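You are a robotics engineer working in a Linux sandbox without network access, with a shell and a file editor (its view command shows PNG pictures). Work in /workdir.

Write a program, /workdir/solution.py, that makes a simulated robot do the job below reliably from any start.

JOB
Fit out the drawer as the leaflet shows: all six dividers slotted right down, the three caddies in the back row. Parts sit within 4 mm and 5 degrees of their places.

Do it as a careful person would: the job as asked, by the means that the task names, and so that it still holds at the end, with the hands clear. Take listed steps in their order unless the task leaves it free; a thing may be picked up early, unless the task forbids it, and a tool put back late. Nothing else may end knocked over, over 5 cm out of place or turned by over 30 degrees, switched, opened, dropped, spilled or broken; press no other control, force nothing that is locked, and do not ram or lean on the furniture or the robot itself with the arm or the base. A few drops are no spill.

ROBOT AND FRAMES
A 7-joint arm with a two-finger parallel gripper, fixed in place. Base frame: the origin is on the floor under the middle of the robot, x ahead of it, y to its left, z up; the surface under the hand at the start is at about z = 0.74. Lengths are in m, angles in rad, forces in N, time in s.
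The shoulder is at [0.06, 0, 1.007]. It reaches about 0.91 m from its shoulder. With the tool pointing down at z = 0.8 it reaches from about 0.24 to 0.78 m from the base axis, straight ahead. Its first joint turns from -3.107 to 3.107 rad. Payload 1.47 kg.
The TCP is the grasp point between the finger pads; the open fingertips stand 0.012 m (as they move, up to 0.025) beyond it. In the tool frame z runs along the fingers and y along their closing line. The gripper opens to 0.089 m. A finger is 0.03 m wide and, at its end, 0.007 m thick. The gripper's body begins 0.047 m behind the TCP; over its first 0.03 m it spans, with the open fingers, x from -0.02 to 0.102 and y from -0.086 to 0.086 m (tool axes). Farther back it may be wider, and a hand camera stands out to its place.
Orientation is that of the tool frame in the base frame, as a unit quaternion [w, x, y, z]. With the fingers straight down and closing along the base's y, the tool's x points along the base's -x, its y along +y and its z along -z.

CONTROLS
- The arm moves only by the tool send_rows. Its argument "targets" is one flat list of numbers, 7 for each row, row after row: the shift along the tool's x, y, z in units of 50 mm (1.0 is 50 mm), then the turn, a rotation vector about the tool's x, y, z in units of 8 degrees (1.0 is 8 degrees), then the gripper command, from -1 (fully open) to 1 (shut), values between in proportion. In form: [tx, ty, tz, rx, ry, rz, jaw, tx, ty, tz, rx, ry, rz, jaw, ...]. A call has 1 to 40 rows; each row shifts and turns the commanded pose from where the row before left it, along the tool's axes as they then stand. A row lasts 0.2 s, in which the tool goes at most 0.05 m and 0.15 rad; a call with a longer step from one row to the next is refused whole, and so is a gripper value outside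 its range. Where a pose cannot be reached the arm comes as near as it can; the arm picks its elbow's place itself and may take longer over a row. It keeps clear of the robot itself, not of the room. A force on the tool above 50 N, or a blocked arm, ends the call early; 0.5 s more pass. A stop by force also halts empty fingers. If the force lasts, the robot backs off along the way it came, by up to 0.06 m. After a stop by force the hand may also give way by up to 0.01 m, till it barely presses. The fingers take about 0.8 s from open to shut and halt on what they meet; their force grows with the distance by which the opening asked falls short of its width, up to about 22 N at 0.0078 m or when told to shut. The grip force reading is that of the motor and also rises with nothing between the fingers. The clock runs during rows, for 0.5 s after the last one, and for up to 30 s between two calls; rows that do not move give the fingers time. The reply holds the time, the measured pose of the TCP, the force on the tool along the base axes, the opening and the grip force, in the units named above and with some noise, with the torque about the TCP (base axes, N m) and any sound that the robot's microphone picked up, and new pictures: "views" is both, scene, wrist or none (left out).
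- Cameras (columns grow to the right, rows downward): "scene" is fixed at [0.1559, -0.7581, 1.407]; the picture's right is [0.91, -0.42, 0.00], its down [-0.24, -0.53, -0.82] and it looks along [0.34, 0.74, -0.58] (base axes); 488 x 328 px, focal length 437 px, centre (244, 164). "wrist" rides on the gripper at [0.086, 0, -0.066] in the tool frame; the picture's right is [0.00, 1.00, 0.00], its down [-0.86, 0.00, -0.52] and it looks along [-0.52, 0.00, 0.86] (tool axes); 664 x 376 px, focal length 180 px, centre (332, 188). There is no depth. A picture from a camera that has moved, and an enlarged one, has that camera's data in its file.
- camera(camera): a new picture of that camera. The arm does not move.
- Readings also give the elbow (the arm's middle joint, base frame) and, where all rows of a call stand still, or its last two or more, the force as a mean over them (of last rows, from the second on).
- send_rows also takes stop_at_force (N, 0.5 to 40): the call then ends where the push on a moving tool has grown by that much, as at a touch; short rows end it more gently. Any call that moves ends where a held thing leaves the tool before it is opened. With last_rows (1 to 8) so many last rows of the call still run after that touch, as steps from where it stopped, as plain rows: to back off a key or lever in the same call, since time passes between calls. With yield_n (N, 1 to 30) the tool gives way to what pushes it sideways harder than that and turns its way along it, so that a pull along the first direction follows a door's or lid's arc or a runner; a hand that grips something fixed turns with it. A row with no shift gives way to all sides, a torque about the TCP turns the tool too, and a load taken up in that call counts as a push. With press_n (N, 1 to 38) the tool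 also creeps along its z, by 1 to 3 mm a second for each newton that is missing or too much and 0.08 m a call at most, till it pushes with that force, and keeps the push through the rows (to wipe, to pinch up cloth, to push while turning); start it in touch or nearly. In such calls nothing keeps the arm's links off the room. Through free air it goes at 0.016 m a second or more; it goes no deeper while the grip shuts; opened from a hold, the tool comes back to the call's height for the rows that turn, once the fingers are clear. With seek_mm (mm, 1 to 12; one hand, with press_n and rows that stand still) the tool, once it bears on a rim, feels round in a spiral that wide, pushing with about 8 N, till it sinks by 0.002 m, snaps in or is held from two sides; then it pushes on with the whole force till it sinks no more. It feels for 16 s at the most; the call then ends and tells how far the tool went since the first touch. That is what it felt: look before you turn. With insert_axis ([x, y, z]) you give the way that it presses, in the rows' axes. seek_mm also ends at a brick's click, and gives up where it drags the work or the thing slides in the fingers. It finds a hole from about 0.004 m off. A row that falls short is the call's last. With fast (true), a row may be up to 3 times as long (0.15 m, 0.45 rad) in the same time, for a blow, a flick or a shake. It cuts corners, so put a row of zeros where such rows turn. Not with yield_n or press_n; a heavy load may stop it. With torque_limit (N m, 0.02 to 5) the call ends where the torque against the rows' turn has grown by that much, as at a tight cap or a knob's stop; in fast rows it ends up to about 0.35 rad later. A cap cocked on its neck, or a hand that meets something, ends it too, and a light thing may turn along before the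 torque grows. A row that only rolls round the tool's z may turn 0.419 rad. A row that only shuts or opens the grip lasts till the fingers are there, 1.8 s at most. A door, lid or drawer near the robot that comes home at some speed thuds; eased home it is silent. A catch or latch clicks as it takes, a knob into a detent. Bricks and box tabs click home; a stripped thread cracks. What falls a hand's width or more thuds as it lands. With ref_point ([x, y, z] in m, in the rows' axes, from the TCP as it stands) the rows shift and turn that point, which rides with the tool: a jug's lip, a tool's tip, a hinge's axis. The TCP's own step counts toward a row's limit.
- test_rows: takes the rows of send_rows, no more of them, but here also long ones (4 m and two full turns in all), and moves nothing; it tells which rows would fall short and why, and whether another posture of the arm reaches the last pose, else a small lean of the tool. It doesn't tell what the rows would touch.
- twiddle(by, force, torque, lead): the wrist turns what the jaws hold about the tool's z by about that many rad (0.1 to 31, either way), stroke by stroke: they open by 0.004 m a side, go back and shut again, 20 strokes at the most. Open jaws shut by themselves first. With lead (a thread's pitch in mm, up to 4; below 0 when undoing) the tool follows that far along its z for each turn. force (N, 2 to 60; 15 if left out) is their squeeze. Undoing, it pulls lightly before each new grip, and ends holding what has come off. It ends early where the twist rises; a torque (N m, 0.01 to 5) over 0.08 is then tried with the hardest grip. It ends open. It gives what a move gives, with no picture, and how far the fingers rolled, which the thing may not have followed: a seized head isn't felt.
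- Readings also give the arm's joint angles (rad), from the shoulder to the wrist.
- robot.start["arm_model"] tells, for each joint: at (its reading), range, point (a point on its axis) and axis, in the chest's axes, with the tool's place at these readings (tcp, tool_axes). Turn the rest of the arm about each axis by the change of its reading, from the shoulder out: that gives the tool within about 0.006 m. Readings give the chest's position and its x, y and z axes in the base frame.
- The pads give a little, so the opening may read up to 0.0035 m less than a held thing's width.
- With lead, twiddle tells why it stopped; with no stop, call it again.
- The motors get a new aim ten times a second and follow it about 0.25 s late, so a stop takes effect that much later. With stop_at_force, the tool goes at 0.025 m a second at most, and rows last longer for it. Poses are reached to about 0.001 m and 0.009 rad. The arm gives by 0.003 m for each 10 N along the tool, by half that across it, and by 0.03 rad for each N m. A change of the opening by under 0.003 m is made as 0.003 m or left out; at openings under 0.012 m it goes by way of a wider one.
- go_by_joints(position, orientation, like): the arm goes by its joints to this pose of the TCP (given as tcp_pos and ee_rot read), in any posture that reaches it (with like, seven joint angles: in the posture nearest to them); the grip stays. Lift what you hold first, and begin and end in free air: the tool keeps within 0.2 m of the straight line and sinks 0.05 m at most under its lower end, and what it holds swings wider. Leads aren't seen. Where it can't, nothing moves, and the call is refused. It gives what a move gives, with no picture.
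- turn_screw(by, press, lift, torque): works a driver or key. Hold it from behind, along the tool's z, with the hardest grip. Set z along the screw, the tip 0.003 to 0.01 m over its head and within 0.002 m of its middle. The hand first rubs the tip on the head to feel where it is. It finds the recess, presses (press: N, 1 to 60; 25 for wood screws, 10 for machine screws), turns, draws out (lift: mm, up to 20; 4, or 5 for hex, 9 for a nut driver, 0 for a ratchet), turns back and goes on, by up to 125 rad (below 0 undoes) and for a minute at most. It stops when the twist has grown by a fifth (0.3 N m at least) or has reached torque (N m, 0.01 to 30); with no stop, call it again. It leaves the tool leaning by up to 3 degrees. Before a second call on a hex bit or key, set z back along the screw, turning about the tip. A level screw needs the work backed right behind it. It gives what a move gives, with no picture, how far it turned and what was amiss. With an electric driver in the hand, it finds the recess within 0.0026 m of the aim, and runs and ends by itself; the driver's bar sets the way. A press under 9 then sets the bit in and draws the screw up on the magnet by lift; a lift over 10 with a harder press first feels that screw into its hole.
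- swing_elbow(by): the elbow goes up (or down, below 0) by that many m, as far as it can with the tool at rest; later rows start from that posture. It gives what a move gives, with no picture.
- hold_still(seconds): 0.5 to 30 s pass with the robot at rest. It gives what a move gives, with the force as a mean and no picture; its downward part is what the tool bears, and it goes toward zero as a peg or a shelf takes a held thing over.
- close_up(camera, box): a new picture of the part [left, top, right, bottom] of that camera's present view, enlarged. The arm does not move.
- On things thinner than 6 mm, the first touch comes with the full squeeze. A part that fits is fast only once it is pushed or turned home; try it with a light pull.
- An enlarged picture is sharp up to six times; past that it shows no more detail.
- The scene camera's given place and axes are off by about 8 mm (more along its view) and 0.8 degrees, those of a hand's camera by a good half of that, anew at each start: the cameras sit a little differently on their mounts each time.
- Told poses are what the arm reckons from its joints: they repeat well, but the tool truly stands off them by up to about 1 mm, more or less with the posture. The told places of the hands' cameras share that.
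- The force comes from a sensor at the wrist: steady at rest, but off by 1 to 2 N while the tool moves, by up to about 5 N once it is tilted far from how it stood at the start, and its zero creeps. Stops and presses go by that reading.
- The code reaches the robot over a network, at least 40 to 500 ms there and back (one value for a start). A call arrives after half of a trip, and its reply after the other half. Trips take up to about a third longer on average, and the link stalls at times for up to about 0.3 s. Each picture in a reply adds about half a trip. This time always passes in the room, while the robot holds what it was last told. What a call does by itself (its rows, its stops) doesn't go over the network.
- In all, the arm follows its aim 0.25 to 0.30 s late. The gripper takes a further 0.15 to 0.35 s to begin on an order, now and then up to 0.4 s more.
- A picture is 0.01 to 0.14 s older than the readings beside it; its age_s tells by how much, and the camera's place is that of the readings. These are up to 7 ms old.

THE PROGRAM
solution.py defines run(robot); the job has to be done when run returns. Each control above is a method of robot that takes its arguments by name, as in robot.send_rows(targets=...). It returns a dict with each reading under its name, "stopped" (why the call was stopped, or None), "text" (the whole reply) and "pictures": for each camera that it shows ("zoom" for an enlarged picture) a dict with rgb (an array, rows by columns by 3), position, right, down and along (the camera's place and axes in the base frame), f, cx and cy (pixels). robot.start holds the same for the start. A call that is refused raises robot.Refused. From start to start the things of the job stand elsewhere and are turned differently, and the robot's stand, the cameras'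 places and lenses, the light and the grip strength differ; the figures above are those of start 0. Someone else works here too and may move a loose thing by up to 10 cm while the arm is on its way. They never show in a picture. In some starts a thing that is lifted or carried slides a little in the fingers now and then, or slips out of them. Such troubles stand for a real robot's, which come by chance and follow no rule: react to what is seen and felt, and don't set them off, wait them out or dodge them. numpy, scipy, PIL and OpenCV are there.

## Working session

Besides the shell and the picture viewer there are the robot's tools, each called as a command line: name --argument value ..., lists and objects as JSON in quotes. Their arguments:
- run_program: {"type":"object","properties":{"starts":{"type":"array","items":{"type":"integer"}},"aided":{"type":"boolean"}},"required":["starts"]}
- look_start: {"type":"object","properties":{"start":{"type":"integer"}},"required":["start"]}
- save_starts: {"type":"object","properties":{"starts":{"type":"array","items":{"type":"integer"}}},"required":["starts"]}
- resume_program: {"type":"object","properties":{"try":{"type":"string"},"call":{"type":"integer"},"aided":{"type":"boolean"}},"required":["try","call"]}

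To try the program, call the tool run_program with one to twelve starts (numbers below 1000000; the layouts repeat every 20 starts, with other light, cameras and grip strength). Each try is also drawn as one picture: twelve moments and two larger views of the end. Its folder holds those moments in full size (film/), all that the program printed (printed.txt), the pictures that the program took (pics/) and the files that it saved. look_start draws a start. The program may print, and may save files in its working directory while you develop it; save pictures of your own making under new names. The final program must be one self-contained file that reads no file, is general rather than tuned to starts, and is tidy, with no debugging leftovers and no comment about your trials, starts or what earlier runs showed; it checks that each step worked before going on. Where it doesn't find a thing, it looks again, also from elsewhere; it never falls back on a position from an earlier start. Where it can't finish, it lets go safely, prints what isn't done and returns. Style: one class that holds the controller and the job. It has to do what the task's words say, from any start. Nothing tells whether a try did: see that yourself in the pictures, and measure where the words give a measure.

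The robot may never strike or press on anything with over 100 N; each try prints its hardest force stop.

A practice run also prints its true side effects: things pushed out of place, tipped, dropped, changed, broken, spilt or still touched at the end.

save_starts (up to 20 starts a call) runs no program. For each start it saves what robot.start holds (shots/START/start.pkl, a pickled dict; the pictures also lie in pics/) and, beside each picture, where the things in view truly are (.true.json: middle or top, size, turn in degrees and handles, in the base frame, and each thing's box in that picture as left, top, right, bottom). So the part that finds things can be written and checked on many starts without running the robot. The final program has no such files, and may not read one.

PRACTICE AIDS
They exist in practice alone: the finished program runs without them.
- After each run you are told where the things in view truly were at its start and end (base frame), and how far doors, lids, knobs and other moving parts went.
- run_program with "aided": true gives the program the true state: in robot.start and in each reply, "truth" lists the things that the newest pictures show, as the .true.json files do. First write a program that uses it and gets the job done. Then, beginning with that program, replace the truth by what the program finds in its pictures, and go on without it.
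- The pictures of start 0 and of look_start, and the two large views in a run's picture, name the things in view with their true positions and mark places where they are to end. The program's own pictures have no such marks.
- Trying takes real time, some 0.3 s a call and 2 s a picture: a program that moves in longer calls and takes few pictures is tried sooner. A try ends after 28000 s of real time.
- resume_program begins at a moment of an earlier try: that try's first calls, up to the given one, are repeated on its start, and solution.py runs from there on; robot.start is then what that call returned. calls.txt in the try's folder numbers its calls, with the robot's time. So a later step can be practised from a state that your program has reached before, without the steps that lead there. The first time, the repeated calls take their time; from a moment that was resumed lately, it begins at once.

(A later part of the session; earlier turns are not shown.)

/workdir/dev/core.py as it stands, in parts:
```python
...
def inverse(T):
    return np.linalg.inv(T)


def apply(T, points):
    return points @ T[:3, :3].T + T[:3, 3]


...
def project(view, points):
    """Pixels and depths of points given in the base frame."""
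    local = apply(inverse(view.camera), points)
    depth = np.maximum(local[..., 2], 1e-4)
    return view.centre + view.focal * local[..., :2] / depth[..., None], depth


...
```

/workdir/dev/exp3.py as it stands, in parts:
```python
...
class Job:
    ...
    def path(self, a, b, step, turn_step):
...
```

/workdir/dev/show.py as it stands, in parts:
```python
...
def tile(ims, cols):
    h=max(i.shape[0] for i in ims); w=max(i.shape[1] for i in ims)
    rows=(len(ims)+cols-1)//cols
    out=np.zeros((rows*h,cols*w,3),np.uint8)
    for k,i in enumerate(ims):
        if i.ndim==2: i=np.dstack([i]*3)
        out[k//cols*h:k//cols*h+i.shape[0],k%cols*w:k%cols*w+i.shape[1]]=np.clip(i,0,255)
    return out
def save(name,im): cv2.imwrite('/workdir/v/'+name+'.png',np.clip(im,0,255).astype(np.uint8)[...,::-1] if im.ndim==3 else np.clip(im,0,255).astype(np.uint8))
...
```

```bash
cd /workdir; ls; ls dev runs; wc -l dev/*.py; cat dev/core.py
```

```text
dev
pics
runs
shots
solution.py
start0
v
dev:
core.py
exp1.py
exp2.py
exp3.py
fit1.py
fit2.pkl
fit2.py
fit3.pkl
fit3.py
fit4.py
geo.py
o1.py
proto.py
show.py

runs:
002_start5
003_start5
004_start5
005_start5
006_start5
007_start5
008_start5
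009_start5
010_start5
011_start5
012_start0
012_start1
012_start2
012_start3
012_start4
012_start6
012_start7
012_start8
013_start0
013_start1
013_start10
013_start11
013_start12
013_start13
013_start14
013_start15
013_start2
013_start3
013_start4
013_start9
014_start1
014_start10
014_start14
014_start16
014_start17
014_start3
014_start4
014_start9
015_start8
  309 dev/core.py
  310 dev/exp1.py
  283 dev/exp2.py
  264 dev/exp3.py
   31 dev/fit1.py
   36 dev/fit2.py
   31 dev/fit3.py
   15 dev/fit4.py
   65 dev/geo.py
   10 dev/o1.py
  334 dev/proto.py
   18 dev/show.py
 1706 total
"""Fits out a grooved drawer with six dividers and three caddies."""
from types import SimpleNamespace as Record

import cv2
import numpy as np
from scipy.spatial.transform import Rotation

MM = 0.001
DEG = np.pi / 180
TABLE_Z = 0.74
BOARD = 0.009
FLOOR, RIM, PANEL_TOP = 0.006, 0.066, 0.078
THICK, HEIGHT, SLOT = 0.006, 0.056, 0.0068
ROW, COLUMN = 0.058, 0.047
FINGERTIP = 0.0245
FULL_OPENING = 0.089


# ---------------------------------------------------------------- poses

def pose(xyz=(0, 0, 0), turn=(0, 0, 0)):
    """4 x 4 pose from a position and a rotation vector."""
    T = np.eye(4)
    T[:3, :3] = Rotation.from_rotvec(turn).as_matrix()
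    T[:3, 3] = xyz
    return T


def upright(xyz, yaw=0.0):
    return pose(xyz, (0, 0, yaw))


def twist(six):
    return pose(six[:3], six[3:6])


def untwist(T):
    return np.r_[T[:3, 3], Rotation.from_matrix(T[:3, :3]).as_rotvec()]


def inverse(T):
    return np.linalg.inv(T)


def apply(T, points):
    return points @ T[:3, :3].T + T[:3, 3]


def raised(T, height):
    return pose((0, 0, height)) @ T


def yaw_of(T):
    return np.arctan2(T[1, 0], T[0, 0])


def wrap(angle):
    return (angle + np.pi) % (2 * np.pi) - np.pi


def hand_down(xyz, heading, lean=0.0):
    """Tool pose, fingers down, camera side towards heading and lifted by lean."""
    return upright(xyz, heading) @ pose(turn=(0, -lean, 0)) @ pose(turn=(np.pi, 0, 0))


def heading_of(tool):
    return np.arctan2(tool[0, 1], -tool[1, 1]) + 0.0


# ---------------------------------------------------------------- shapes

def loop(points):
    return [(points[i - 1], points[i]) for i in range(len(points))]


def rectangle(x0, x1, y0, y1, z):
    return loop([(x0, y0, z), (x1, y0, z), (x1, y1, z), (x0, y1, z)])


def make_shape(name, edges, boxes, **facts):
    """A shape is its edges, cut into short pieces, and the boxes that make up its body."""
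    points, directions, spans, owners = [], [], [], []
    for index, (a, b) in enumerate(np.array(edges, float)):
        length = np.linalg.norm(b - a)
        count = max(3, round(length / (4 * MM)))
        usable = length - 1.6 * MM
        for k in range(count):
            points.append((a + b) / 2 + (b - a) / length * usable * ((k + 0.5) / count - 0.5))
            directions.append((b - a) / length)
            spans.append(usable / count)
            owners.append(index)
    return Record(name=name, points=np.array(points), directions=np.array(directions), spans=np.array(spans),
                  owners=np.array(owners), boxes=np.array(boxes, float).reshape(-1, 3, 2), **facts)


def divider_shape(name, length, top_slots=(), foot_slots=(), cut_end=False, grip_at=0.0):
    """A board along x, standing on z = 0; a cut end lies towards +x."""
    half, side, middle = length / 2, THICK / 2, HEIGHT / 2

    def stretches(slots, end):
        stops = [-half] + [x + s * SLOT / 2 for x in slots for s in (-1, 1)] + [end]
        return list(zip(stops[::2], stops[1::2]))

    edges, boxes = [], []
    for x0, x1 in stretches(top_slots, half):
        bevel0, bevel1 = MM * (x0 > -half), MM * (x1 < half)
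        edges += rectangle(x0 + bevel0, x1 - bevel1, -side, side, HEIGHT)
        edges += [((x, y, middle), (x, y, HEIGHT)) for x in (x0, x1) for y in (-side, side)]
        boxes.append((x0, x1, -side, side, middle, HEIGHT))
    for x0, x1 in stretches(foot_slots, half - cut_end * 0.0064):
        edges += [((x, y, 0), (x, y, middle)) for x in (x0, x1) for y in (-side, side)]
        edges += [((x0, y, 0), (x1, y, 0)) for y in (-side, side)]
        boxes.append((x0, x1, -side, side, 0, middle))
    for x in top_slots:
        edges += rectangle(x - SLOT / 2, x + SLOT / 2, -side, side, middle)
    return make_shape(name, edges, boxes, length=length, width=THICK, height=HEIGHT, cut_end=cut_end,
                      grip=upright((grip_at, 0, HEIGHT)))


def caddy_shape():
    """An open box along y with its handle across the middle, along x."""
    x, y, z, wall, side, top = 0.0275, 0.043, 0.047, 0.0035, THICK / 2, 0.078
    edges = rectangle(-x, x, -y, y, z - 0.4 * MM) + rectangle(wall - x, x - wall, wall - y, y - wall, z - 0.4 * MM)
    edges += rectangle(-0.013, 0.013, -side, side, top)
    edges += [((a, b, 0), (a, b, z)) for a in (-x, x) for b in (-y, y)]
    for s in (-1, 1):
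        edges += [((s * 0.0185, b, top - 0.005), (s * 0.024, b, z)) for b in (-side, side)]
    boxes = [(-x, x, -y, wall - y, 0, z - MM), (-x, x, y - wall, y, 0, z - MM), (-x, wall - x, -y, y, 0, z - MM),
             (x - wall, x, -y, y, 0, z - MM), (-0.0185, 0.0185, -side, side, 0, top - 0.005),
             (-0.013, 0.013, -side, side, 0, top)]
    return make_shape("caddy", edges, boxes, length=2 * x, width=2 * y, height=top, cut_end=False,
                      grip=upright((0, 0, top)))


def drawer_shape():
    """The drawer, x from its front to its back, about the middle of its underside."""
    x, y, wall = 0.118, 0.138, 0.012
    edges = rectangle(-x - wall, x + wall, -y - wall, y + wall, RIM)
    for s in (-1, 1):
        for grooves, half, place in (((-COLUMN, COLUMN), y, lambda t, z: (s * x, t, z)),
                                     ((-ROW, 0, ROW) if s > 0 else (-ROW, ROW), x, lambda t, z: (t, s * y, z))):
            stops = [-half] + [g + k * SLOT / 2 for g in grooves for k in (-1, 1)] + [half]
            edges += [(place(a + MM, RIM), place(b - MM, RIM)) for a, b in zip(stops[::2], stops[1::2])]
            edges += [(place(t, FLOOR + 0.015), place(t, RIM - MM)) for t in stops[1:-1]]
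    edges += rectangle(-0.1438, -0.1302, -0.1498, 0.1498, PANEL_TOP - 0.3 * MM)
    boxes = [(-x - wall, -x, -y, y, 0, RIM), (x, x + wall, -y, y, 0, RIM),
             (-x - wall, x + wall, -y - wall, -y, 0, RIM), (-x - wall, x + wall, y, y + wall, 0, RIM),
             (-0.1438, -0.1302, -0.1498, 0.1498, 0, PANEL_TOP - 0.4 * MM)]
    return make_shape("drawer", edges, boxes)


def hand_boxes(opening):
    """Boxes in the tool frame that hold whatever of the gripper its camera can see."""
    gap = opening / 2
    boxes = [(-0.05, 0.045, -0.09, 0.09, -0.15, -0.044)]
    for s in (-1, 1):
        boxes += [(-0.017, 0.017, *sorted((s * (gap - MM), s * (gap + 0.012))), -0.05, 0.027),
                  (-0.021, 0.021, *sorted((s * (gap - MM), s * (gap + 0.05))), -0.05, -0.005)]
    return np.array(boxes).reshape(-1, 3, 2)


DRAWER = drawer_shape()
LONG = divider_shape("long divider", 0.2428, top_slots=(-ROW, 0, ROW))
FULL = divider_shape("full-width divider", 0.2828, foot_slots=(-COLUMN, COLUMN), grip_at=0.015)
MIDDLE = divider_shape("middle divider", 0.1914, foot_slots=(-0.0013,), cut_end=True, grip_at=0.03)
SHORT = divider_shape("short divider", 0.0974, cut_end=True)
CADDY = caddy_shape()

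# The leaflet's steps in their order: each part and its place in the drawer's frame.
STEPS = [
    (LONG, upright((0, COLUMN, FLOOR))),
    (LONG, upright((0, -COLUMN, FLOOR))),
    (FULL, upright((ROW, 0, FLOOR), -np.pi / 2)),
    (MIDDLE, upright((0, 0.0457, FLOOR), -np.pi / 2)),
    (SHORT, upright((-ROW, 0.0927, FLOOR), -np.pi / 2)),
    (SHORT, upright((-ROW, -0.0927, FLOOR), np.pi / 2)),
    (CADDY, upright((0.0895, 2 * COLUMN, FLOOR))),
    (CADDY, upright((0.0895, 0, FLOOR))),
    (CADDY, upright((0.0895, -2 * COLUMN, FLOOR))),
]


# ---------------------------------------------------------------- edges in pictures

def project(view, points):
    """Pixels and depths of points given in the base frame."""
    local = apply(inverse(view.camera), points)
    depth = np.maximum(local[..., 2], 1e-4)
    return view.centre + view.focal * local[..., :2] / depth[..., None], depth


def hidden(points, eye, bodies):
    """Which points have one of the bodies, pairs of boxes and a pose, between them and the eye."""
    result = np.zeros(len(points), bool)
    for boxes, T in bodies:
        start = apply(inverse(T), points)[:, None]
        ray = apply(inverse(T), eye) - start
        ray[np.abs(ray) < 1e-9] = 1e-9
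        a, b = (boxes[:, :, 0] + 0.2 * MM - start) / ray, (boxes[:, :, 1] - 0.2 * MM - start) / ray
        enter, leave = np.minimum(a, b).max(2), np.maximum(a, b).min(2)
        result |= ((leave > np.maximum(enter, 0)) & (enter < 1)).any(1)
    return result


def edge_profiles(view, shape, T, bodies, reach):
    """Contrast across each visible piece of the shape's edges, up to reach on either side."""
    points = apply(T, shape.points)
    pixels, depth = project(view, points)
    along = (project(view, points + shape.directions @ T[:3, :3].T * MM)[0] - pixels) / MM
    scale = view.focal / depth
    size = np.array(view.image.shape[1::-1])
    seen = (depth > 0.02) & (pixels > 4).all(1) & (pixels < size - 5).all(1)
    seen &= np.linalg.norm(along, axis=1) > 0.25 * scale
    seen[seen] = ~hidden(points[seen], view.camera[:3, 3], bodies + [(shape.boxes, T)] + view.bodies)
    if not seen.any():
        return None
    pixels, along, scale = pixels[seen], along[seen], scale[seen]
    normals = along[:, ::-1] * (-1, 1) / np.linalg.norm(along, axis=1, keepdims=True)
    limit = np.maximum(reach * scale, 1.5)
    steps = int(2 * limit.max()) + 4
    offsets = np.arange(-steps, steps + 1) / 2
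    colours = 0
    for k in np.linspace(-0.4, 0.4, 7):
        spots = (pixels + k * shape.spans[seen, None] * along)[:, None] + offsets[:, None] * normals[:, None]
        colours += cv2.remap(view.image, spots.astype(np.float32), None, cv2.INTER_LINEAR,
                             borderMode=cv2.BORDER_REPLICATE) / 7
    contrast = np.linalg.norm(colours[:, 2:] - colours[:, :-2], axis=2)
    return Record(view=view, index=np.flatnonzero(seen), pixels=pixels, normals=normals, scale=scale, limit=limit,
                  offsets=offsets[1:-1], contrast=contrast)


def pick_edges(found):
    """Adds to the profiles where each has its edge (pixels along the normal) and how much that counts."""
    c, rows = found.contrast, np.arange(len(found.contrast))
    peaks = c[:, 1:-1] * (c[:, 1:-1] >= c[:, 2:]) * (c[:, 1:-1] > c[:, :-2])
    away = np.abs(found.offsets[1:-1]) / found.limit[:, None]
    peaks = peaks * np.maximum(1 - 0.6 * away ** 2, 0) * (away <= 1)
    best = peaks.argmax(1) + 1
    before, at, after = c[rows, best - 1], c[rows, best], c[rows, best + 1]
    found.offset = found.offsets[best] + 0.25 * (before - after) / np.minimum(before - 2 * at + after, -1e-6)
    found.weight = np.where(peaks.max(1) > 2.5, at / (at + 8), 0)
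    return found


def shift_across(found, shape, T):
    """How far the pieces move across their edges in the picture when the shape stands at T."""
    pixels = project(found.view, apply(T, shape.points[found.index]))[0]
    return ((pixels - found.pixels) * found.normals).sum(1)


def jacobian(function, count):
    base = function(np.zeros(count))
    return base, np.stack([(function(step) - base) / 1e-5 for step in np.eye(count) * 1e-5], 1)


def robust_solve(residuals, weights, state, spread, tolerance):
    """The step that best zeroes the residuals, outliers discounted, with state kept near zero by spread."""
    base, slopes = jacobian(residuals, len(state))
    step = np.zeros(len(state))
    for _ in range(8):
        w = weights / (1 + ((base + slopes @ step) / tolerance) ** 2)
        normal = slopes.T @ (slopes * w[:, None]) + np.diag(1 / np.square(spread))
        step = -np.linalg.solve(normal, slopes.T @ (w * base) + state / np.square(spread))
    return step, np.sqrt(np.diag(np.linalg.inv(normal)))


def snap(views, shape, T, bodies, grids, pivot):
    """The pose with the most edge under its outline, among all steps {axis: values} about the pivot."""
    steps = np.zeros((int(np.prod([len(g) for g in grids.values()])), 6))
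    steps[:, list(grids)] = np.stack(np.meshgrid(*grids.values()), -1).reshape(len(steps), -1)
    extent = np.abs(steps).max(0)
    reach = np.linalg.norm(extent[:3]) + extent[3:].max() * np.abs(shape.points).max()
    score = np.zeros(len(steps))
    for view in views:
        found = edge_profiles(view, shape, T, bodies, reach)
        if found is None:
            continue
        slopes = jacobian(lambda v: shift_across(found, shape, T @ pivot @ twist(v) @ inverse(pivot)), 6)[1]
        strength = (found.contrast / (found.contrast + 15)).astype(np.float32)
        for profile, slope in zip(strength, slopes):
            score += np.interp(steps @ slope, found.offsets, profile)
    return T @ pivot @ twist(steps[score.argmax()]) @ inverse(pivot)


def fit(views, shape, T, bodies, spread, reaches=(1.5 * MM, MM, 0.7 * MM), pivot=np.eye(4)):
    """Refines a pose on the edges near it. Spread is how far it may be off, along and about the pivot's axes."""
    state, error, support, count = np.zeros(6), np.array(spread), 0.0, 0

    def moved(v):
        return T @ pivot @ twist(v) @ inverse(pivot)

    for reach in reaches:
        founds = [edge_profiles(view, shape, moved(state), bodies, reach) for view in views]
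        founds = [pick_edges(found) for found in founds if found is not None]
        if not founds:
            break

        def residuals(step):
            return np.concatenate([shift_across(f, shape, moved(state + step)) - f.offset for f in founds])

        weights, scale = (np.concatenate([getattr(f, key) for f in founds]) for key in ("weight", "scale"))
        step, error = robust_solve(residuals, weights, state, spread, np.maximum(0.3 * reach * scale, 0.4))
        agrees = (weights > 0.3) & (np.abs(residuals(step)) < np.maximum(0.5 * MM * scale, 0.7))
        state, support, count = state + step, agrees.mean(), int(agrees.sum())
    return Record(pose=moved(state), error=error, support=support, count=count)


def span(half, step):
    return np.arange(-round(half / step), round(half / step) + 1) * step
```

```bash
cd /workdir; cat dev/proto.py; cat dev/show.py dev/geo.py
```

```text
class Trouble(Exception):
    pass


CAMERA_IN_TOOL = pose((0.0863, 0, -0.066)) @ pose(turn=(0, -0.5439, 0)) @ pose(turn=(0, 0, np.pi / 2))
PLANAR = (0.01, 0.01, 0.0005, 0.001, 0.001, 0.05)
np.set_printoptions(precision=2, suppress=True, linewidth=170)
import pickle


class Job:
    def __init__(self, robot):
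        self.robot = robot
        self.reply = robot.start
        self.tool = self.tool_of(robot.start)
        self.aim = self.tool.copy()
        self.jaw = -1.0
        self.mount = np.eye(4)
        self.shoulder = np.array(robot.start["chest position"]) + robot.start["arm_model"]["point"][0]
        self.seated = []
        self.log = []
        self.truth = {}
        self.holding = None
        self.last = None
        self.note(robot.start)

    def note(self, reply, tag=''):
        for t in reply.get('truth', []):
            if 'size' not in t or 'leaflet' in t['name'] or 'shirt' in t['name']: continue
            c = np.array(t['centre'])
            loc = apply(inverse(self.tool), c) * 1000
            if self.holding and t['name'].endswith(self.holding) and abs(loc[1]) < 8 and np.linalg.norm(loc) < 75:
                if self.last is None or np.abs(loc - self.last[0]).max() > 2.2 or abs(t['tilt'] - self.last[1]) > 2:
                    print('      HELD' if self.last is None else '      SLID', reply.get('time'), t['name'], loc, 'tilt', t['tilt'], t['foot_top_z'])
                    self.last = loc, t['tilt']
                self.lastc = c
                continue
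            L = self.truth.setdefault(t['name'], [])
            if not any(np.abs(c - k[0]).max() < 0.0025 and abs(t['yaw'] - k[1]) % 180 < 2.5 for k in L):
                L.append((c, t['yaw']))
                if self.reply is not self.robot.start:
                    print('      truth', reply.get('time'), t['name'], t['centre'], t['yaw'], t['tilt'])

    def tool_of(self, reply):
        w, x, y, z = reply["ee_rot"]
        return pose(reply["tcp_pos"], Rotation.from_quat([x, y, z, w]).as_rotvec())

    def take(self, reply):
        self.reply, self.tool = reply, self.tool_of(reply)
        self.note(reply)
        if (reply['stopped'] and 'as much as was asked' not in reply['stopped']) or 'sound' in reply['text'] or 'hear' in reply['text']: print('      reply:', reply['stopped'], [l[:90] for l in reply['text'].split('\n') if not l.startswith(('joint', 'chest', 'elbow', 'ee_rot', 'tcp', 'wrist', 'stopped', 'grasp'))])
        return reply

    def view_of(self, picture, tag=''):
        told = np.eye(4)
        told[:3, :3] = Rotation.from_matrix(np.array([picture[k] for k in ("right", "down", "along")]).T).as_matrix()
        told[:3, 3] = picture["position"]
        tool = told @ inverse(CAMERA_IN_TOOL)
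        self.log.append(dict(picture, tag=tag, opening=self.reply['opening'], mount=self.mount, tool=self.tool, truth=self.reply.get('truth')))
        return Record(image=cv2.GaussianBlur(picture["rgb"].astype(np.float32), (0, 0), 0.7), told=told,
                      camera=told @ self.mount, focal=picture["f"], tool=tool,
                      centre=np.array([picture["cx"], picture["cy"]]) - 0.5,
                      bodies=[(hand_boxes(self.reply["opening"]), tool)])

    def look(self, box=None, tag=''):
        if box is None:
            r = self.robot.camera(camera="wrist"); self.note(r)
            return self.view_of(r["pictures"]["wrist"], tag)
        r = self.robot.close_up(camera="wrist", box=[int(b) for b in box]); self.note(r)
        return self.view_of(r["pictures"]["zoom"], tag)

    def bearing(self, T):
        return np.arctan2(T[1, 3] - self.shoulder[1], T[0, 3] - self.shoulder[0])

    def wrist_angle(self, T):
        return wrap(heading_of(T) - self.bearing(T))

    def stretch(self, T):
        offset = T[:3, 3] - 0.247 * T[:3, 2] - self.shoulder
        along = offset @ T[:3, 2]
        return np.hypot(along, np.linalg.norm(offset - along * T[:3, 2]) - 0.076)

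    def path(self, a, b, step, turn_step):
        turn = self.wrist_angle(b) - self.wrist_angle(a) + wrap(self.bearing(b) - self.bearing(a))
        rest = untwist(inverse(upright((0, 0, 0), turn) @ a) @ b)[3:]
        count = int(max(np.linalg.norm(b[:3, 3] - a[:3, 3]) / step, (abs(turn) + np.linalg.norm(rest)) / turn_step)) + 1
        poses = []
        for k in np.arange(1, count + 1) / count:
            T = upright((0, 0, 0), k * turn) @ a @ pose(turn=k * rest)
            T[:3, 3] = a[:3, 3] + k * (b[:3, 3] - a[:3, 3])
            poses.append(T)
        return poses

    def move(self, *goals, step=0.035, **options):
        poses = [self.aim]
        for goal in goals:
            poses += self.path(poses[-1], goal, step, 0.12)
        for first in range(0, len(poses) - 1, 40):
            part = poses[first:first + 41]
            rows = [np.r_[untwist(inverse(a) @ b) / ([0.05] * 3 + [8 * DEG] * 3), self.jaw] for a, b in zip(part, part[1:])]
            reply = self.take(self.robot.send_rows(targets=np.ravel(rows).tolist(), views="none", **options))
            self.aim = part[-1]
            if reply["stopped"]:
                self.aim = self.tool.copy()
                return False
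        return True

    def travel(self, *goals, **options):
        ok = self.move(*goals, **options)
        miss = untwist(inverse(self.aim) @ self.tool)
        if not ok or np.abs(miss[:3]).max() > 3 * MM or np.abs(miss[3:]).max() > 0.03:
            print('   MISS', miss * 1000, self.reply['text'])
            self.aim = self.tool.copy()
            raise Trouble("move")
        self.aim = self.aim @ twist(0.3 * miss)

    def grip(self, opening):
        self.jaw = float(1 - 2 * opening / FULL_OPENING)
        self.take(self.robot.send_rows(targets=[0.0] * 6 + [self.jaw], views="none"))

    def by_joints(self, T):
        x, y, z, w = Rotation.from_matrix(T[:3, :3]).as_quat()
        like = [self.bearing(T), -0.2, 0, 2.0, 0, 1.3, -self.wrist_angle(T)]
        self.take(self.robot.go_by_joints(position=T[:3, 3].tolist(), orientation=[w, x, y, z], like=[float(q) for q in like]))
        self.aim = self.tool.copy()

    def bodies(self, drawer=True):
        return [(DRAWER.boxes, self.drawer)] * drawer + [(s.boxes, self.drawer @ T) for s, T in self.seated]

    def calibrate(self):
        views = []
        for turn, lean, shift, height in ((0, 0, (0, 0), 0.25), (70, 10, (0, 0), 0.22), (0, 35, (-0.03, 0), 0.18), (-70, 10, (0, 0), 0.22)):
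            T = self.drawer @ hand_down((*shift, height), turn * DEG, lean * DEG)
            self.travel(T) if views else self.by_joints(T)
            view = self.look(tag='cal')
            top = pose((0, 0, RIM))
            guess = snap([view], DRAWER, self.drawer, [], {0: span(0.02, 0.002), 1: span(0.02, 0.002), 2: span(0.018, 0.003), 5: span(2 * DEG, DEG)}, top)
            seen = fit([view], DRAWER, guess, [], (0.02,) * 3 + (0.03,) * 3, (3 * MM, 2 * MM, 2 * MM, MM), top)
            print('cal', untwist(inverse(self.drawer) @ seen.pose) * 1000, seen.support, seen.count)
            view.seen = inverse(view.camera) @ seen.pose
            views.append(view)
        spread = np.array([0.01] * 3 + [0.02] * 3 + [0.05] * 3 + [0.002, 0.002, 0.1])
        state, start = np.zeros(12), self.drawer
        corners = np.array([(x, y, RIM) for x in (-0.13, 0.13) for y in (-0.15, 0.15)])
        for _ in range(3):
            def gaps(step):
                s = state + step
                return np.ravel([apply(v.told @ twist(s[:6]) @ v.seen, corners) - apply(start @ twist(s[6:]), corners) for v in views]) / MM
            state = state + robust_solve(gaps, 1.0, state, spread, 2.0)[0]
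        print('handeye', state * 1000, np.abs(gaps(0 * state)).max())
        for reach in (1.5 * MM, MM, MM):
            for v in views:
                v.camera = v.told @ twist(state[:6])
            founds = [pick_edges(edge_profiles(v, DRAWER, start @ twist(state[6:]), [], reach)) for v in views]

            def residuals(step):
                s = state + step
                for v in views:
                    v.camera = v.told @ twist(s[:6])
                return np.concatenate([shift_across(f, DRAWER, start @ twist(s[6:])) - f.offset for f in founds])
            step, err = robust_solve(residuals, np.concatenate([f.weight for f in founds]), state, spread, 0.4)
            state = state + step
        print('refined', state * 1000, err * 1000, np.median(np.abs(residuals(0 * step))))
        self.mount, self.drawer = twist(state[:6]), start @ twist(state[6:])
        print('drawer', untwist(self.drawer) * 1000)

    def true_pose(self, shape, near):
        out = []
        for t in self.log[-1]['truth']:
            if t['name'].endswith(shape.name):
                T = upright((*t['centre'][:2], self.drawer[2, 3]), t['yaw'] * DEG + (shape is CADDY) * np.pi / 2)
                loc = apply(inverse(self.drawer), T[:3, 3])
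                if abs(loc[1]) > 0.15 or abs(loc[0]) > 0.15:
                    if t['tilt'] > 5: raise Trouble('tilted')
                    out.append((np.linalg.norm(T[:2, 3] - near[:2, 3]), T))
        if not out: raise Trouble('not in view')
        return min(out, key=lambda o: o[0])[1]

    def plan(self, shape, at, place):
        options = []
        for lean in (30, 40) if shape is FULL else (0, 10, 20, 30, 40, 45):
            for flip in (0, np.pi):
                for swap in (0,) if shape.cut_end else (0, np.pi):
                    if flip and shape.cut_end: continue
                    grasp = upright((0, 0, 0), flip) @ shape.grip @ hand_down((0, 0, 0), 0, lean * DEG) @ pose((0, 0, 0.025 - FINGERTIP))
                    goal = place @ upright((0, 0, 0), swap)
                    tools = [at @ grasp, self.drawer @ goal @ grasp]
                    stretch = max(self.stretch(raised(T, h)) for T in tools for h in (0, 0.1))
                    cost = lean + 5000 * max(stretch - 0.63, 0) + 3 * sum(abs(self.wrist_angle(T)) ** 2 for T in tools)
                    options.append((cost, lean, stretch, grasp, goal))
        cost, lean, stretch, grasp, goal = min(options, key=lambda o: o[0])
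        print('plan', shape.name, lean, stretch)
        return grasp, goal

    def in_hand(self, shape, held, tag):
        view = self.look((166, 0, 498, 188) if shape in (LONG, FULL) else (166, 60, 498, 248), tag)
        pivot = inverse(held) @ pose(turn=(0, 0, 0))
        pivot[:3, :3] = np.eye(3)
        guess = snap([view], shape, view.tool @ held, [], {0: span(0.006, 0.0007), 1: span(MM, 0.25 * MM)}, pivot)
        seen = fit([view], shape, guess, [], (0.005, MM, 0.0003, 0.001, 0.001, 0.01), (MM, 0.6 * MM, 0.4 * MM), pivot)
        new = inverse(view.tool) @ seen.pose
        print('  in hand', tag, untwist(inverse(held @ pivot) @ new @ pivot) * 1000, 'err', seen.error * 1000, 'support %.2f %d' % (seen.support, seen.count), 'tool y %.2f' % ((new @ pivot)[1, 3] * 1000))
        self.log[-1].update(shape=shape.name, held=new)
        return new, view

    def step(self, shape, place, at):
        grasp, goal = self.plan(shape, at, place)
        clear = self.drawer[2, 3] + 0.17
        def high(T): return raised(T, max(clear - T[2, 3], 0))
        self.grip(0.022)
        self.travel(high(self.aim), high(at @ grasp))
        for attempt in range(3):
            view = self.look(tag='pick')
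            guess = snap([view], shape, at, self.bodies(), {0: span(0.004, MM), 1: span(0.004, MM)}, np.eye(4))
            seen = fit([view], shape, guess, self.bodies(), PLANAR)
            print('  seen', untwist(inverse(at) @ seen.pose) * 1000, seen.error * 1000, '%.2f %d' % (seen.support, seen.count))
            new = self.true_pose(shape, at)
            if np.linalg.norm(new[:2, 3] - seen.pose[:2, 3]) < 0.003: break
            print('  MOVED'); at = new
            grasp, goal = self.plan(shape, at, place)
            self.travel(high(at @ grasp))
        at = seen.pose
        self.travel(raised(at @ grasp, 0.03))
        ok = self.move(at @ grasp, stop_at_force=6)
        self.grip(0)
        print('  gripped', ok, self.reply['opening'], self.reply['grasp_force'], self.reply['force'], self.reply['wrist_torque'])
        held = inverse(self.tool) @ at
        self.holding, self.last = shape.name, None
        self.note(self.reply)
        first = self.last
        self.in_hand(shape, held, 'gripped')
        def slid(tag):
            self.look(tag=tag)
            d = self.lastc - apply(self.tool, first[0] / 1000)
            if np.linalg.norm(d) > 0.0022 or self.reply['opening'] < 0.003:
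                print('  EVENT', tag, self.reply['time'], d * 1000, self.last, self.reply['opening'], self.reply['grasp_force'], self.reply['force'])
                self.in_hand(shape, held, 'slid')
                if self.reply['opening'] < 0.003: 
                    self.take(self.robot.hold_still(seconds=1)); self.travel(raised(self.aim, 0.05)); raise Trouble('lost')
                if tag != 'low': self.travel(raised(self.aim, 0.03), raised(at @ inverse(held), 0.13))
                self.travel(raised(at @ inverse(held), 0.017 - d[2]))
                self.move(raised(at @ inverse(held), -d[2] - 0.002), step=0.004, stop_at_force=6)
                self.grip(0.022); self.holding = None
                self.travel(raised(self.aim, 0.06))
                return True
        self.travel(raised(self.aim, 0.02), step=0.01)
        if slid('low'): return self.step(shape, place, at)
        self.travel(raised(self.aim, 0.08))
        if slid('high'): return self.step(shape, place, at)
        held, _ = self.in_hand(shape, held, 'lifted')
        up = self.drawer @ raised(goal, 0.11) @ inverse(held)
        self.travel(up)
        if slid('carried'): return self.step(shape, place, at)
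        self.travel(self.drawer @ raised(goal, RIM - FLOOR + 0.012) @ inverse(held))
        if slid('lowered'): return self.step(shape, place, at)
        for attempt in range(3):
            _, view = self.in_hand(shape, held, 'hover')
            wide = self.look(tag='hoverwide')
            bodies = self.bodies(False) + [(shape.boxes, wide.tool @ held)]
            guess = snap([wide], DRAWER, self.drawer, bodies, {0: span(0.004, MM), 1: span(0.004, MM)}, np.eye(4))
            seen = fit([wide, view], DRAWER, guess, bodies, PLANAR)
            print('  drawer', untwist(inverse(self.drawer) @ seen.pose) * 1000, '%.2f %d' % (seen.support, seen.count))
            self.drawer = self.drawer @ twist(untwist(inverse(self.drawer) @ seen.pose) * (1, 1, 0, 0, 0, 1))
            G = self.drawer @ goal
            half = shape.length / 2
            def at_(depth, shift=0.0, tilt=0.0):
                return G @ pose((shift - half, 0, RIM - FLOOR - depth), (0, -tilt, 0)) @ pose((half, 0, 0)) @ inverse(held)
            def report(tag):
                self.take(self.robot.hold_still(seconds=0.5))
                P = inverse(G) @ self.tool @ held
                ends = apply(P, np.array([(-half, 0, 0), (half, 0, 0)])) - [(-half, 0, RIM - FLOOR), (half, 0, RIM - FLOOR)]
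                f = np.array(self.reply['force']) @ G[:3, :3]; t = np.array(self.reply['wrist_torque']) @ G[:3, :3]
                if tag == 'above': self.zero = f, t
                print('  %-8s' % tag, 'A', ends[0] * 1000, 'B', ends[1] * 1000, 'F', f - self.zero[0], 'T', t - self.zero[1])
                return (f - self.zero[0])[2]
            tilt, shift = (0, 0) if shape is CADDY else (0.031, 0.0015)
            self.travel(at_(-0.003, shift, tilt)); report('above')
            self.move(at_(0.004, shift, tilt), step=0.002, stop_at_force=4)
            if report('first') < 1.2:
                if shape is not CADDY:
                    self.move(at_(0.004, -0.0007, tilt), step=0.002); report('pushed')
                self.move(at_(0.004, -0.0007 * (shape is not CADDY), 0), at_(0.009, -0.0003, 0), step=0.002, stop_at_force=5)
                if report('level') < 1.5: break
            self.travel(at_(-0.012))
        else:
            raise Trouble('no entry')
        for limit in (8, 16):
            ok = self.move(at_(0.063), step=0.005, stop_at_force=limit)
            report('down')
            depth = untwist(inverse(self.drawer @ goal) @ self.tool @ held)
            if depth[2] < 0.002: break
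        else:
            raise Trouble('stuck')
        self.grip(0.022)
        self.holding = None
        self.travel(raised(self.aim, 0.06))
        view = self.look(tag='check')
        seen = fit([view], shape, self.drawer @ goal, self.bodies(), (0.002, 0.002, 0.003, 0.01, 0.01, 0.01))
        print('  check', untwist(inverse(self.drawer @ goal) @ seen.pose) * 1000, '%.2f %d' % (seen.support, seen.count))
        self.seated.append((shape, goal))

    def run(self):
        T = {t['name']: t for t in self.robot.start['truth']}
        if 'grooved drawer' in T:
            f = T['grooved drawer']
            self.drawer = upright((*f['centre'][:2], TABLE_Z + BOARD), f['yaw'] * DEG + np.pi / 2) @ pose((0.0175, 0, 0))
        else:
            f = T['full-width divider']
            self.drawer = upright((*f['centre'][:2], TABLE_Z + BOARD), f['yaw'] * DEG) @ pose((0.012, -0.187, 0))
        self.calibrate()
        kit = [(-0.012, 0.227), (-0.012, 0.267), (-0.012, 0.187), (-0.012, -0.19), (-0.087, -0.225), (0.063, -0.225), (0.104, -0.284), (-0.012, -0.284), (-0.128, -0.284)]
        first = self.drawer.copy()
        for (shape, place), xy in zip(STEPS, kit):
            self.step(shape, place, first @ upright((*xy, 0), (shape is CADDY) * np.pi / 2))
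        self.travel(raised(self.aim, 0.08))


def run(robot):
    import sys
    out = sys.stdout
    sys.stdout = open('full.txt', 'w')
    job = Job(robot)
    try:
        job.run()
    except Trouble as t:
        print('TROUBLE', t)
        job.note(robot.camera(camera='scene')); job.look(tag='trouble')
    finally:
        pickle.dump(job.log, open('log.pkl', 'wb'))
        sys.stdout.close(); sys.stdout = out
        for l in open('full.txt'):
            if any(k in l for k in ('EVENT', 'SLID', 'MOVED', 'reply', 'TROUBLE', 'MISS')): print(l[:200].strip())
import sys, pickle
sys.path.insert(0,'/workdir')
import numpy as np, cv2
def tile(ims, cols):
    h=max(i.shape[0] for i in ims); w=max(i.shape[1] for i in ims)
    rows=(len(ims)+cols-1)//cols
    out=np.zeros((rows*h,cols*w,3),np.uint8)
    for k,i in enumerate(ims):
        if i.ndim==2: i=np.dstack([i]*3)
        out[k//cols*h:k//cols*h+i.shape[0],k%cols*w:k%cols*w+i.shape[1]]=np.clip(i,0,255)
    return out
def save(name,im): cv2.imwrite('/workdir/v/'+name+'.png',np.clip(im,0,255).astype(np.uint8)[...,::-1] if im.ndim==3 else np.clip(im,0,255).astype(np.uint8))
def outline(S,im,view,shape,T,bodies=(),colour=(0,255,0),k=1):
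    P=S.apply(T,shape.points); px,d=S.project(view,P)
    ok=~S.hidden(P,view.camera[:3,3],list(bodies)+[(shape.boxes,T)]+view.bodies)&(d>0.02)
    for p in px[ok]:
        if abs(p).max()<5000: cv2.circle(im,(int(((p[0]+.5)*k-.5)*16),int(((p[1]+.5)*k-.5)*16)),12,colour,-1,cv2.LINE_AA,4)
    return im
import numpy as np, cv2, pickle
from scipy.spatial.transform import Rotation as Rot
from scipy.optimize import least_squares
from scipy import ndimage as ndi
np.set_printoptions(precision=4,suppress=True,linewidth=170)
def cam(p,m):
    R=np.array([p['right'],p['down'],p['along']]).T
    u,_,vt=np.linalg.svd(R); R=u@vt
    return R@Rot.from_rotvec(m[3:6]).as_matrix(), np.array(p['position'])+R@m[:3]
def proj(p,m,X):
    R,t=cam(p,m); c=(X-t)@R
    f=p['f']*(1+(m[6] if len(m)>6 else 0))
    xy=c[...,:2]/c[...,2:]
    if len(m)>7:
        r2=np.minimum((xy**2).sum(-1,keepdims=True),6); xy=xy*(1+m[7]*r2+(m[8]*r2**2 if len(m)>8 else 0))
    return np.array([p['cx']-.5,p['cy']-.5])+f*xy,c[...,2]
def back(p,m,uv,axis,val):
    R,t=cam(p,m); d=R@np.array([(uv[0]+.5-p['cx'])/p['f'],(uv[1]+.5-p['cy'])/p['f'],1]); return t+d*(val-t[axis])/d[axis]
def ortho(p,m,o,ex,ey,w,h,res):
    a,b=np.meshgrid(np.arange(int(w/res))*res,np.arange(int(h/res))*res)
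    X=np.array(o)+a[...,None]*np.array(ex)+b[...,None]*np.array(ey)
    uv,z=proj(p,m,X); uv[z<0]=-100
    return cv2.remap(np.ascontiguousarray(p['rgb'][:,:,::-1]),uv[...,0].astype('f4'),uv[...,1].astype('f4'),cv2.INTER_CUBIC)
def draw(p,m,segs,k=2):
    im=cv2.resize(p['rgb'][:,:,::-1],None,fx=k,fy=k,interpolation=cv2.INTER_CUBIC)
    for s in segs:
        t=np.linspace(0,1,max(3,int(np.linalg.norm(s[1]-s[0])/0.002)))[:,None]
        uv,z=proj(p,m,s[0]*(1-t)+s[1]*t)
        for (u,v),zz in zip(uv,z):
            if zz>0.02 and 0<=u<p['rgb'].shape[1]-1 and 0<=v<p['rgb'].shape[0]-1: cv2.circle(im,(int(((u+.5)*k-.5)*16),int(((v+.5)*k-.5)*16)),12,(0,0,255),-1,cv2.LINE_AA,4)
    return im
def hidden(X,eye,boxes,eps=0.0007):
    d=eye-X; L=np.linalg.norm(d,axis=1,keepdims=True); d=d/L; d[np.abs(d)<1e-9]=1e-9
    h=np.zeros(len(X),bool)
    for lo,hi in boxes:
        a=(np.array(lo)+eps*.3-X)/d; b=(np.array(hi)-eps*.3-X)/d
        t0=np.minimum(a,b).max(1); t1=np.maximum(a,b).min(1)
        h|=(t1>np.maximum(t0,0)+1e-4)&(t0<L[:,0])
    return h
def search(p,m,segs,boxes,rng,step=0.004,thr=3):
    R,eye=cam(p,m); out=[]
    if 'g' not in p: p['g']=cv2.GaussianBlur(p['rgb'].astype('f4'),(0,0),0.7)
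    g=p['g']; H,W=g.shape[:2]
    I=[];T=[]
    for i,s in enumerate(segs):
        n=max(1,int(np.linalg.norm(s[1]-s[0])/step)); T+=list((np.arange(n)+.5)/n); I+=[i]*n
    I=np.array(I);T=np.array(T); S=np.array(segs); X=S[I,0]*(1-T[:,None])+S[I,1]*T[:,None]
    D=S[I,1]-S[I,0]; D/=np.linalg.norm(D,axis=1,keepdims=True)
    uv,z=proj(p,m,X); u2,_=proj(p,m,X+D*1e-3); t=u2-uv; sc=np.linalg.norm(t,axis=1); t/=sc[:,None]+1e-9; n=np.stack([-t[:,1],t[:,0]],1)
    ok=(z>0.03)&(uv[:,0]>6)&(uv[:,0]<W-7)&(uv[:,1]>6)&(uv[:,1]<H-7)&~hidden(X,eye,boxes)&(sc>0.25*p['f']*1e-3/np.abs(z))
    I,T,uv,t,n,z,sc=I[ok],T[ok],uv[ok],t[ok],n[ok],z[ok],sc[ok]
    if not len(I): return I,T,uv,n
    r=np.maximum(rng*p['f']/z,1.5); K=int(np.ceil(r.max()*2))+3
    o=np.arange(-K,K+1)*.5; prof=0
    for a in np.linspace(-1,1,5):
        q=uv[:,None]+o[None,:,None]*n[:,None]+(a*sc*min(step*400,1.5))[:,None,None]*t[:,None]
        prof=prof+cv2.remap(g,q[...,0].astype('f4'),q[...,1].astype('f4'),cv2.INTER_LINEAR,borderMode=cv2.BORDER_REPLICATE)/5
    gr=np.linalg.norm(prof[:,2:]-prof[:,:-2],axis=2); oo=o[1:-1]
    pk=np.zeros_like(gr); pk[:,1:-1]=gr[:,1:-1]*((gr[:,1:-1]>=gr[:,2:])&(gr[:,1:-1]>gr[:,:-2]))
    pk*=np.abs(oo)[None]<=r[:,None]
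    k=np.argmax(pk,1); a=np.arange(len(k)); good=pk[a,k]>thr; k=np.clip(k,1,len(oo)-2)
    l,c,rr=gr[a,k-1],gr[a,k],gr[a,k+1]; off=oo[k]+.5*.5*(l-rr)/np.minimum(l-2*c+rr,-1e-6)
    dark=prof.max(2).min(1)<28
    good&=~dark
    return I[good],T[good],(uv+off[:,None]*n)[good],n[good]
```

```bash
cd /workdir; sed -n '/def step/,$p' dev/exp3.py | head -120; python - <<'E'
import pickle
L=pickle.load(open('runs/015_start8/log.pkl','rb'))
for i,e in enumerate(L): print(i,e['tag'],e['rgb'].shape,round(e['f']),[k for k in e if k not in ('rgb',)] if i<1 else '', 'stand' in e)
E
```

```text
0 cal (376, 664, 3) 180 ['position', 'right', 'down', 'along', 'f', 'cx', 'cy', 'age_s', 'tag', 'opening', 'mount', 'tool', 'truth'] False
1 cal (376, 664, 3) 180  False
2 cal (376, 664, 3) 180  False
3 cal (376, 664, 3) 180  False
4 grip long divider (376, 664, 3) 180  False
5 held long divider (376, 664, 3) 180  False
6 wide long divider (376, 664, 3) 180  True
7 zoom long divider (376, 664, 3) 324  True
8 wide long divider (376, 664, 3) 180  True
9 zoom long divider (376, 664, 3) 325  True
10 wide long divider (376, 664, 3) 180  True
11 zoom long divider (376, 664, 3) 324  True
12 grip full-width divider (376, 664, 3) 180  False
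13 held full-width divider (376, 664, 3) 180  False
14 wide full-width divider (376, 664, 3) 180  True
15 zoom full-width divider (376, 664, 3) 324  True
16 wide full-width divider (376, 664, 3) 180  True
17 zoom full-width divider (376, 664, 3) 324  True
18 wide full-width divider (376, 664, 3) 180  True
19 zoom full-width divider (376, 664, 3) 324  True
20 grip middle divider (376, 664, 3) 180  False
21 held middle divider (376, 664, 3) 180  False
22 wide middle divider (376, 664, 3) 180  True
23 zoom middle divider (376, 664, 3) 324  True
24 wide middle divider (376, 664, 3) 180  True
25 zoom middle divider (376, 664, 3) 325  True
26 wide middle divider (376, 664, 3) 180  True
27 zoom middle divider (376, 664, 3) 324  True
28 grip short divider (376, 664, 3) 180  False
29 held short divider (376, 664, 3) 180  False
30 wide short divider (376, 664, 3) 180  True
31 zoom short divider (376, 664, 3) 324  True
32 grip caddy (376, 664, 3) 180  False
33 held caddy (376, 664, 3) 180  False
34 wide caddy (376, 664, 3) 180  True
35 zoom caddy (376, 664, 3) 324  True
36 wide caddy (376, 664, 3) 180  True
37 zoom caddy (376, 664, 3) 324  True
38 wide caddy (376, 664, 3) 180  True
39 zoom caddy (376, 664, 3) 324  True
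40 wide caddy (376, 664, 3) 180  True
41 zoom caddy (376, 664, 3) 324  True
```

View /workdir/start0/pics/000_scene.png

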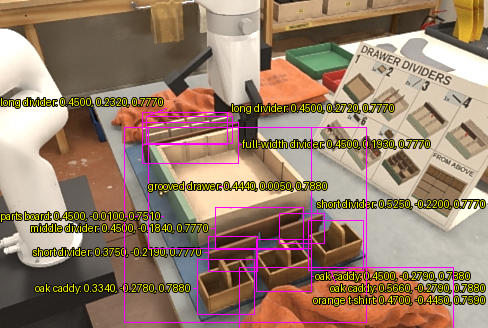

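View /workdir/start0/pics/000_wrist.png

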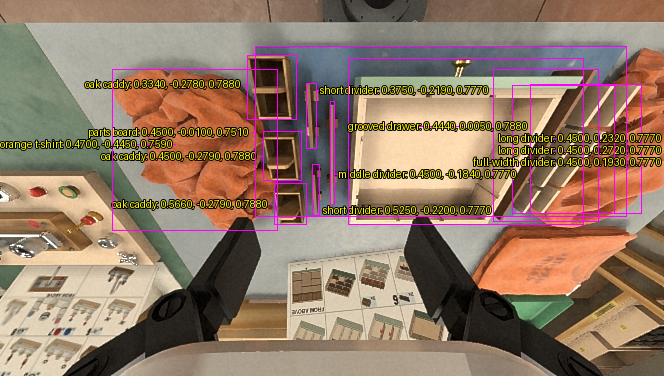

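```bash
cd /workdir; cat > dev/port.py <<'E'
import sys; sys.path.insert(0,'/workdir/dev')
import pickle, numpy as np, cv2
import core as S
from show import *
L=pickle.load(open('runs/015_start8/log.pkl','rb'))
def view(e):
    told=np.eye(4); told[:3,:3]=S.Rotation.from_matrix(np.array([e[k] for k in ('right','down','along')]).T).as_matrix(); told[:3,3]=e['position']
    return S.Record(image=e['rgb'].astype('f4'),camera=told@e['mount'],focal=e['f'],centre=np.array([e['cx'],e['cy']])-.5,bodies=[])
def ortho(v,T,x0,x1,z0,z1,y,res):
    xs=np.arange(x0,x1,res); zs=np.arange(z1,z0,-res)
    X,Z=np.meshgrid(xs,zs); P=S.apply(T,np.stack([X,0*X+y,Z],-1))
    px,d=S.project(v,P)
    return cv2.remap(v.image,px.astype('f4'),None,cv2.INTER_CUBIC)
if __name__=='__main__':
    save('p_raw',tile([L[i]['rgb'] for i in (7,9,11,15,17,19,23,25,27,31,35,37)],3))
    for i,e in enumerate(L):
        if 'stand' in e and e['tag'].startswith('zoom'):
            v=view(e); print(i,e['tag'],np.round(S.apply(S.inverse(e['stand']),v.camera[:3,3])*1000))
E
python dev/port.py
```

```text
7 zoom long divider [-84. -99. 154.]
9 zoom long divider [ 17. -98. 155.]
11 zoom long divider [119. -99. 155.]
15 zoom full-width divider [-105.  -99.  154.]
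17 zoom full-width divider [ 17. -99. 155.]
19 zoom full-width divider [137. -99. 156.]
23 zoom middle divider [ -59. -100.  154.]
25 zoom middle divider [ 16. -99. 155.]
27 zoom middle divider [ 92. -98. 155.]
31 zoom short divider [ 17. -99. 155.]
35 zoom caddy [ 10.   1. 194.]
37 zoom caddy [ 21.  81. 193.]
39 zoom caddy [ -2.  11. 194.]
41 zoom caddy [ 79.  20. 193.]
```

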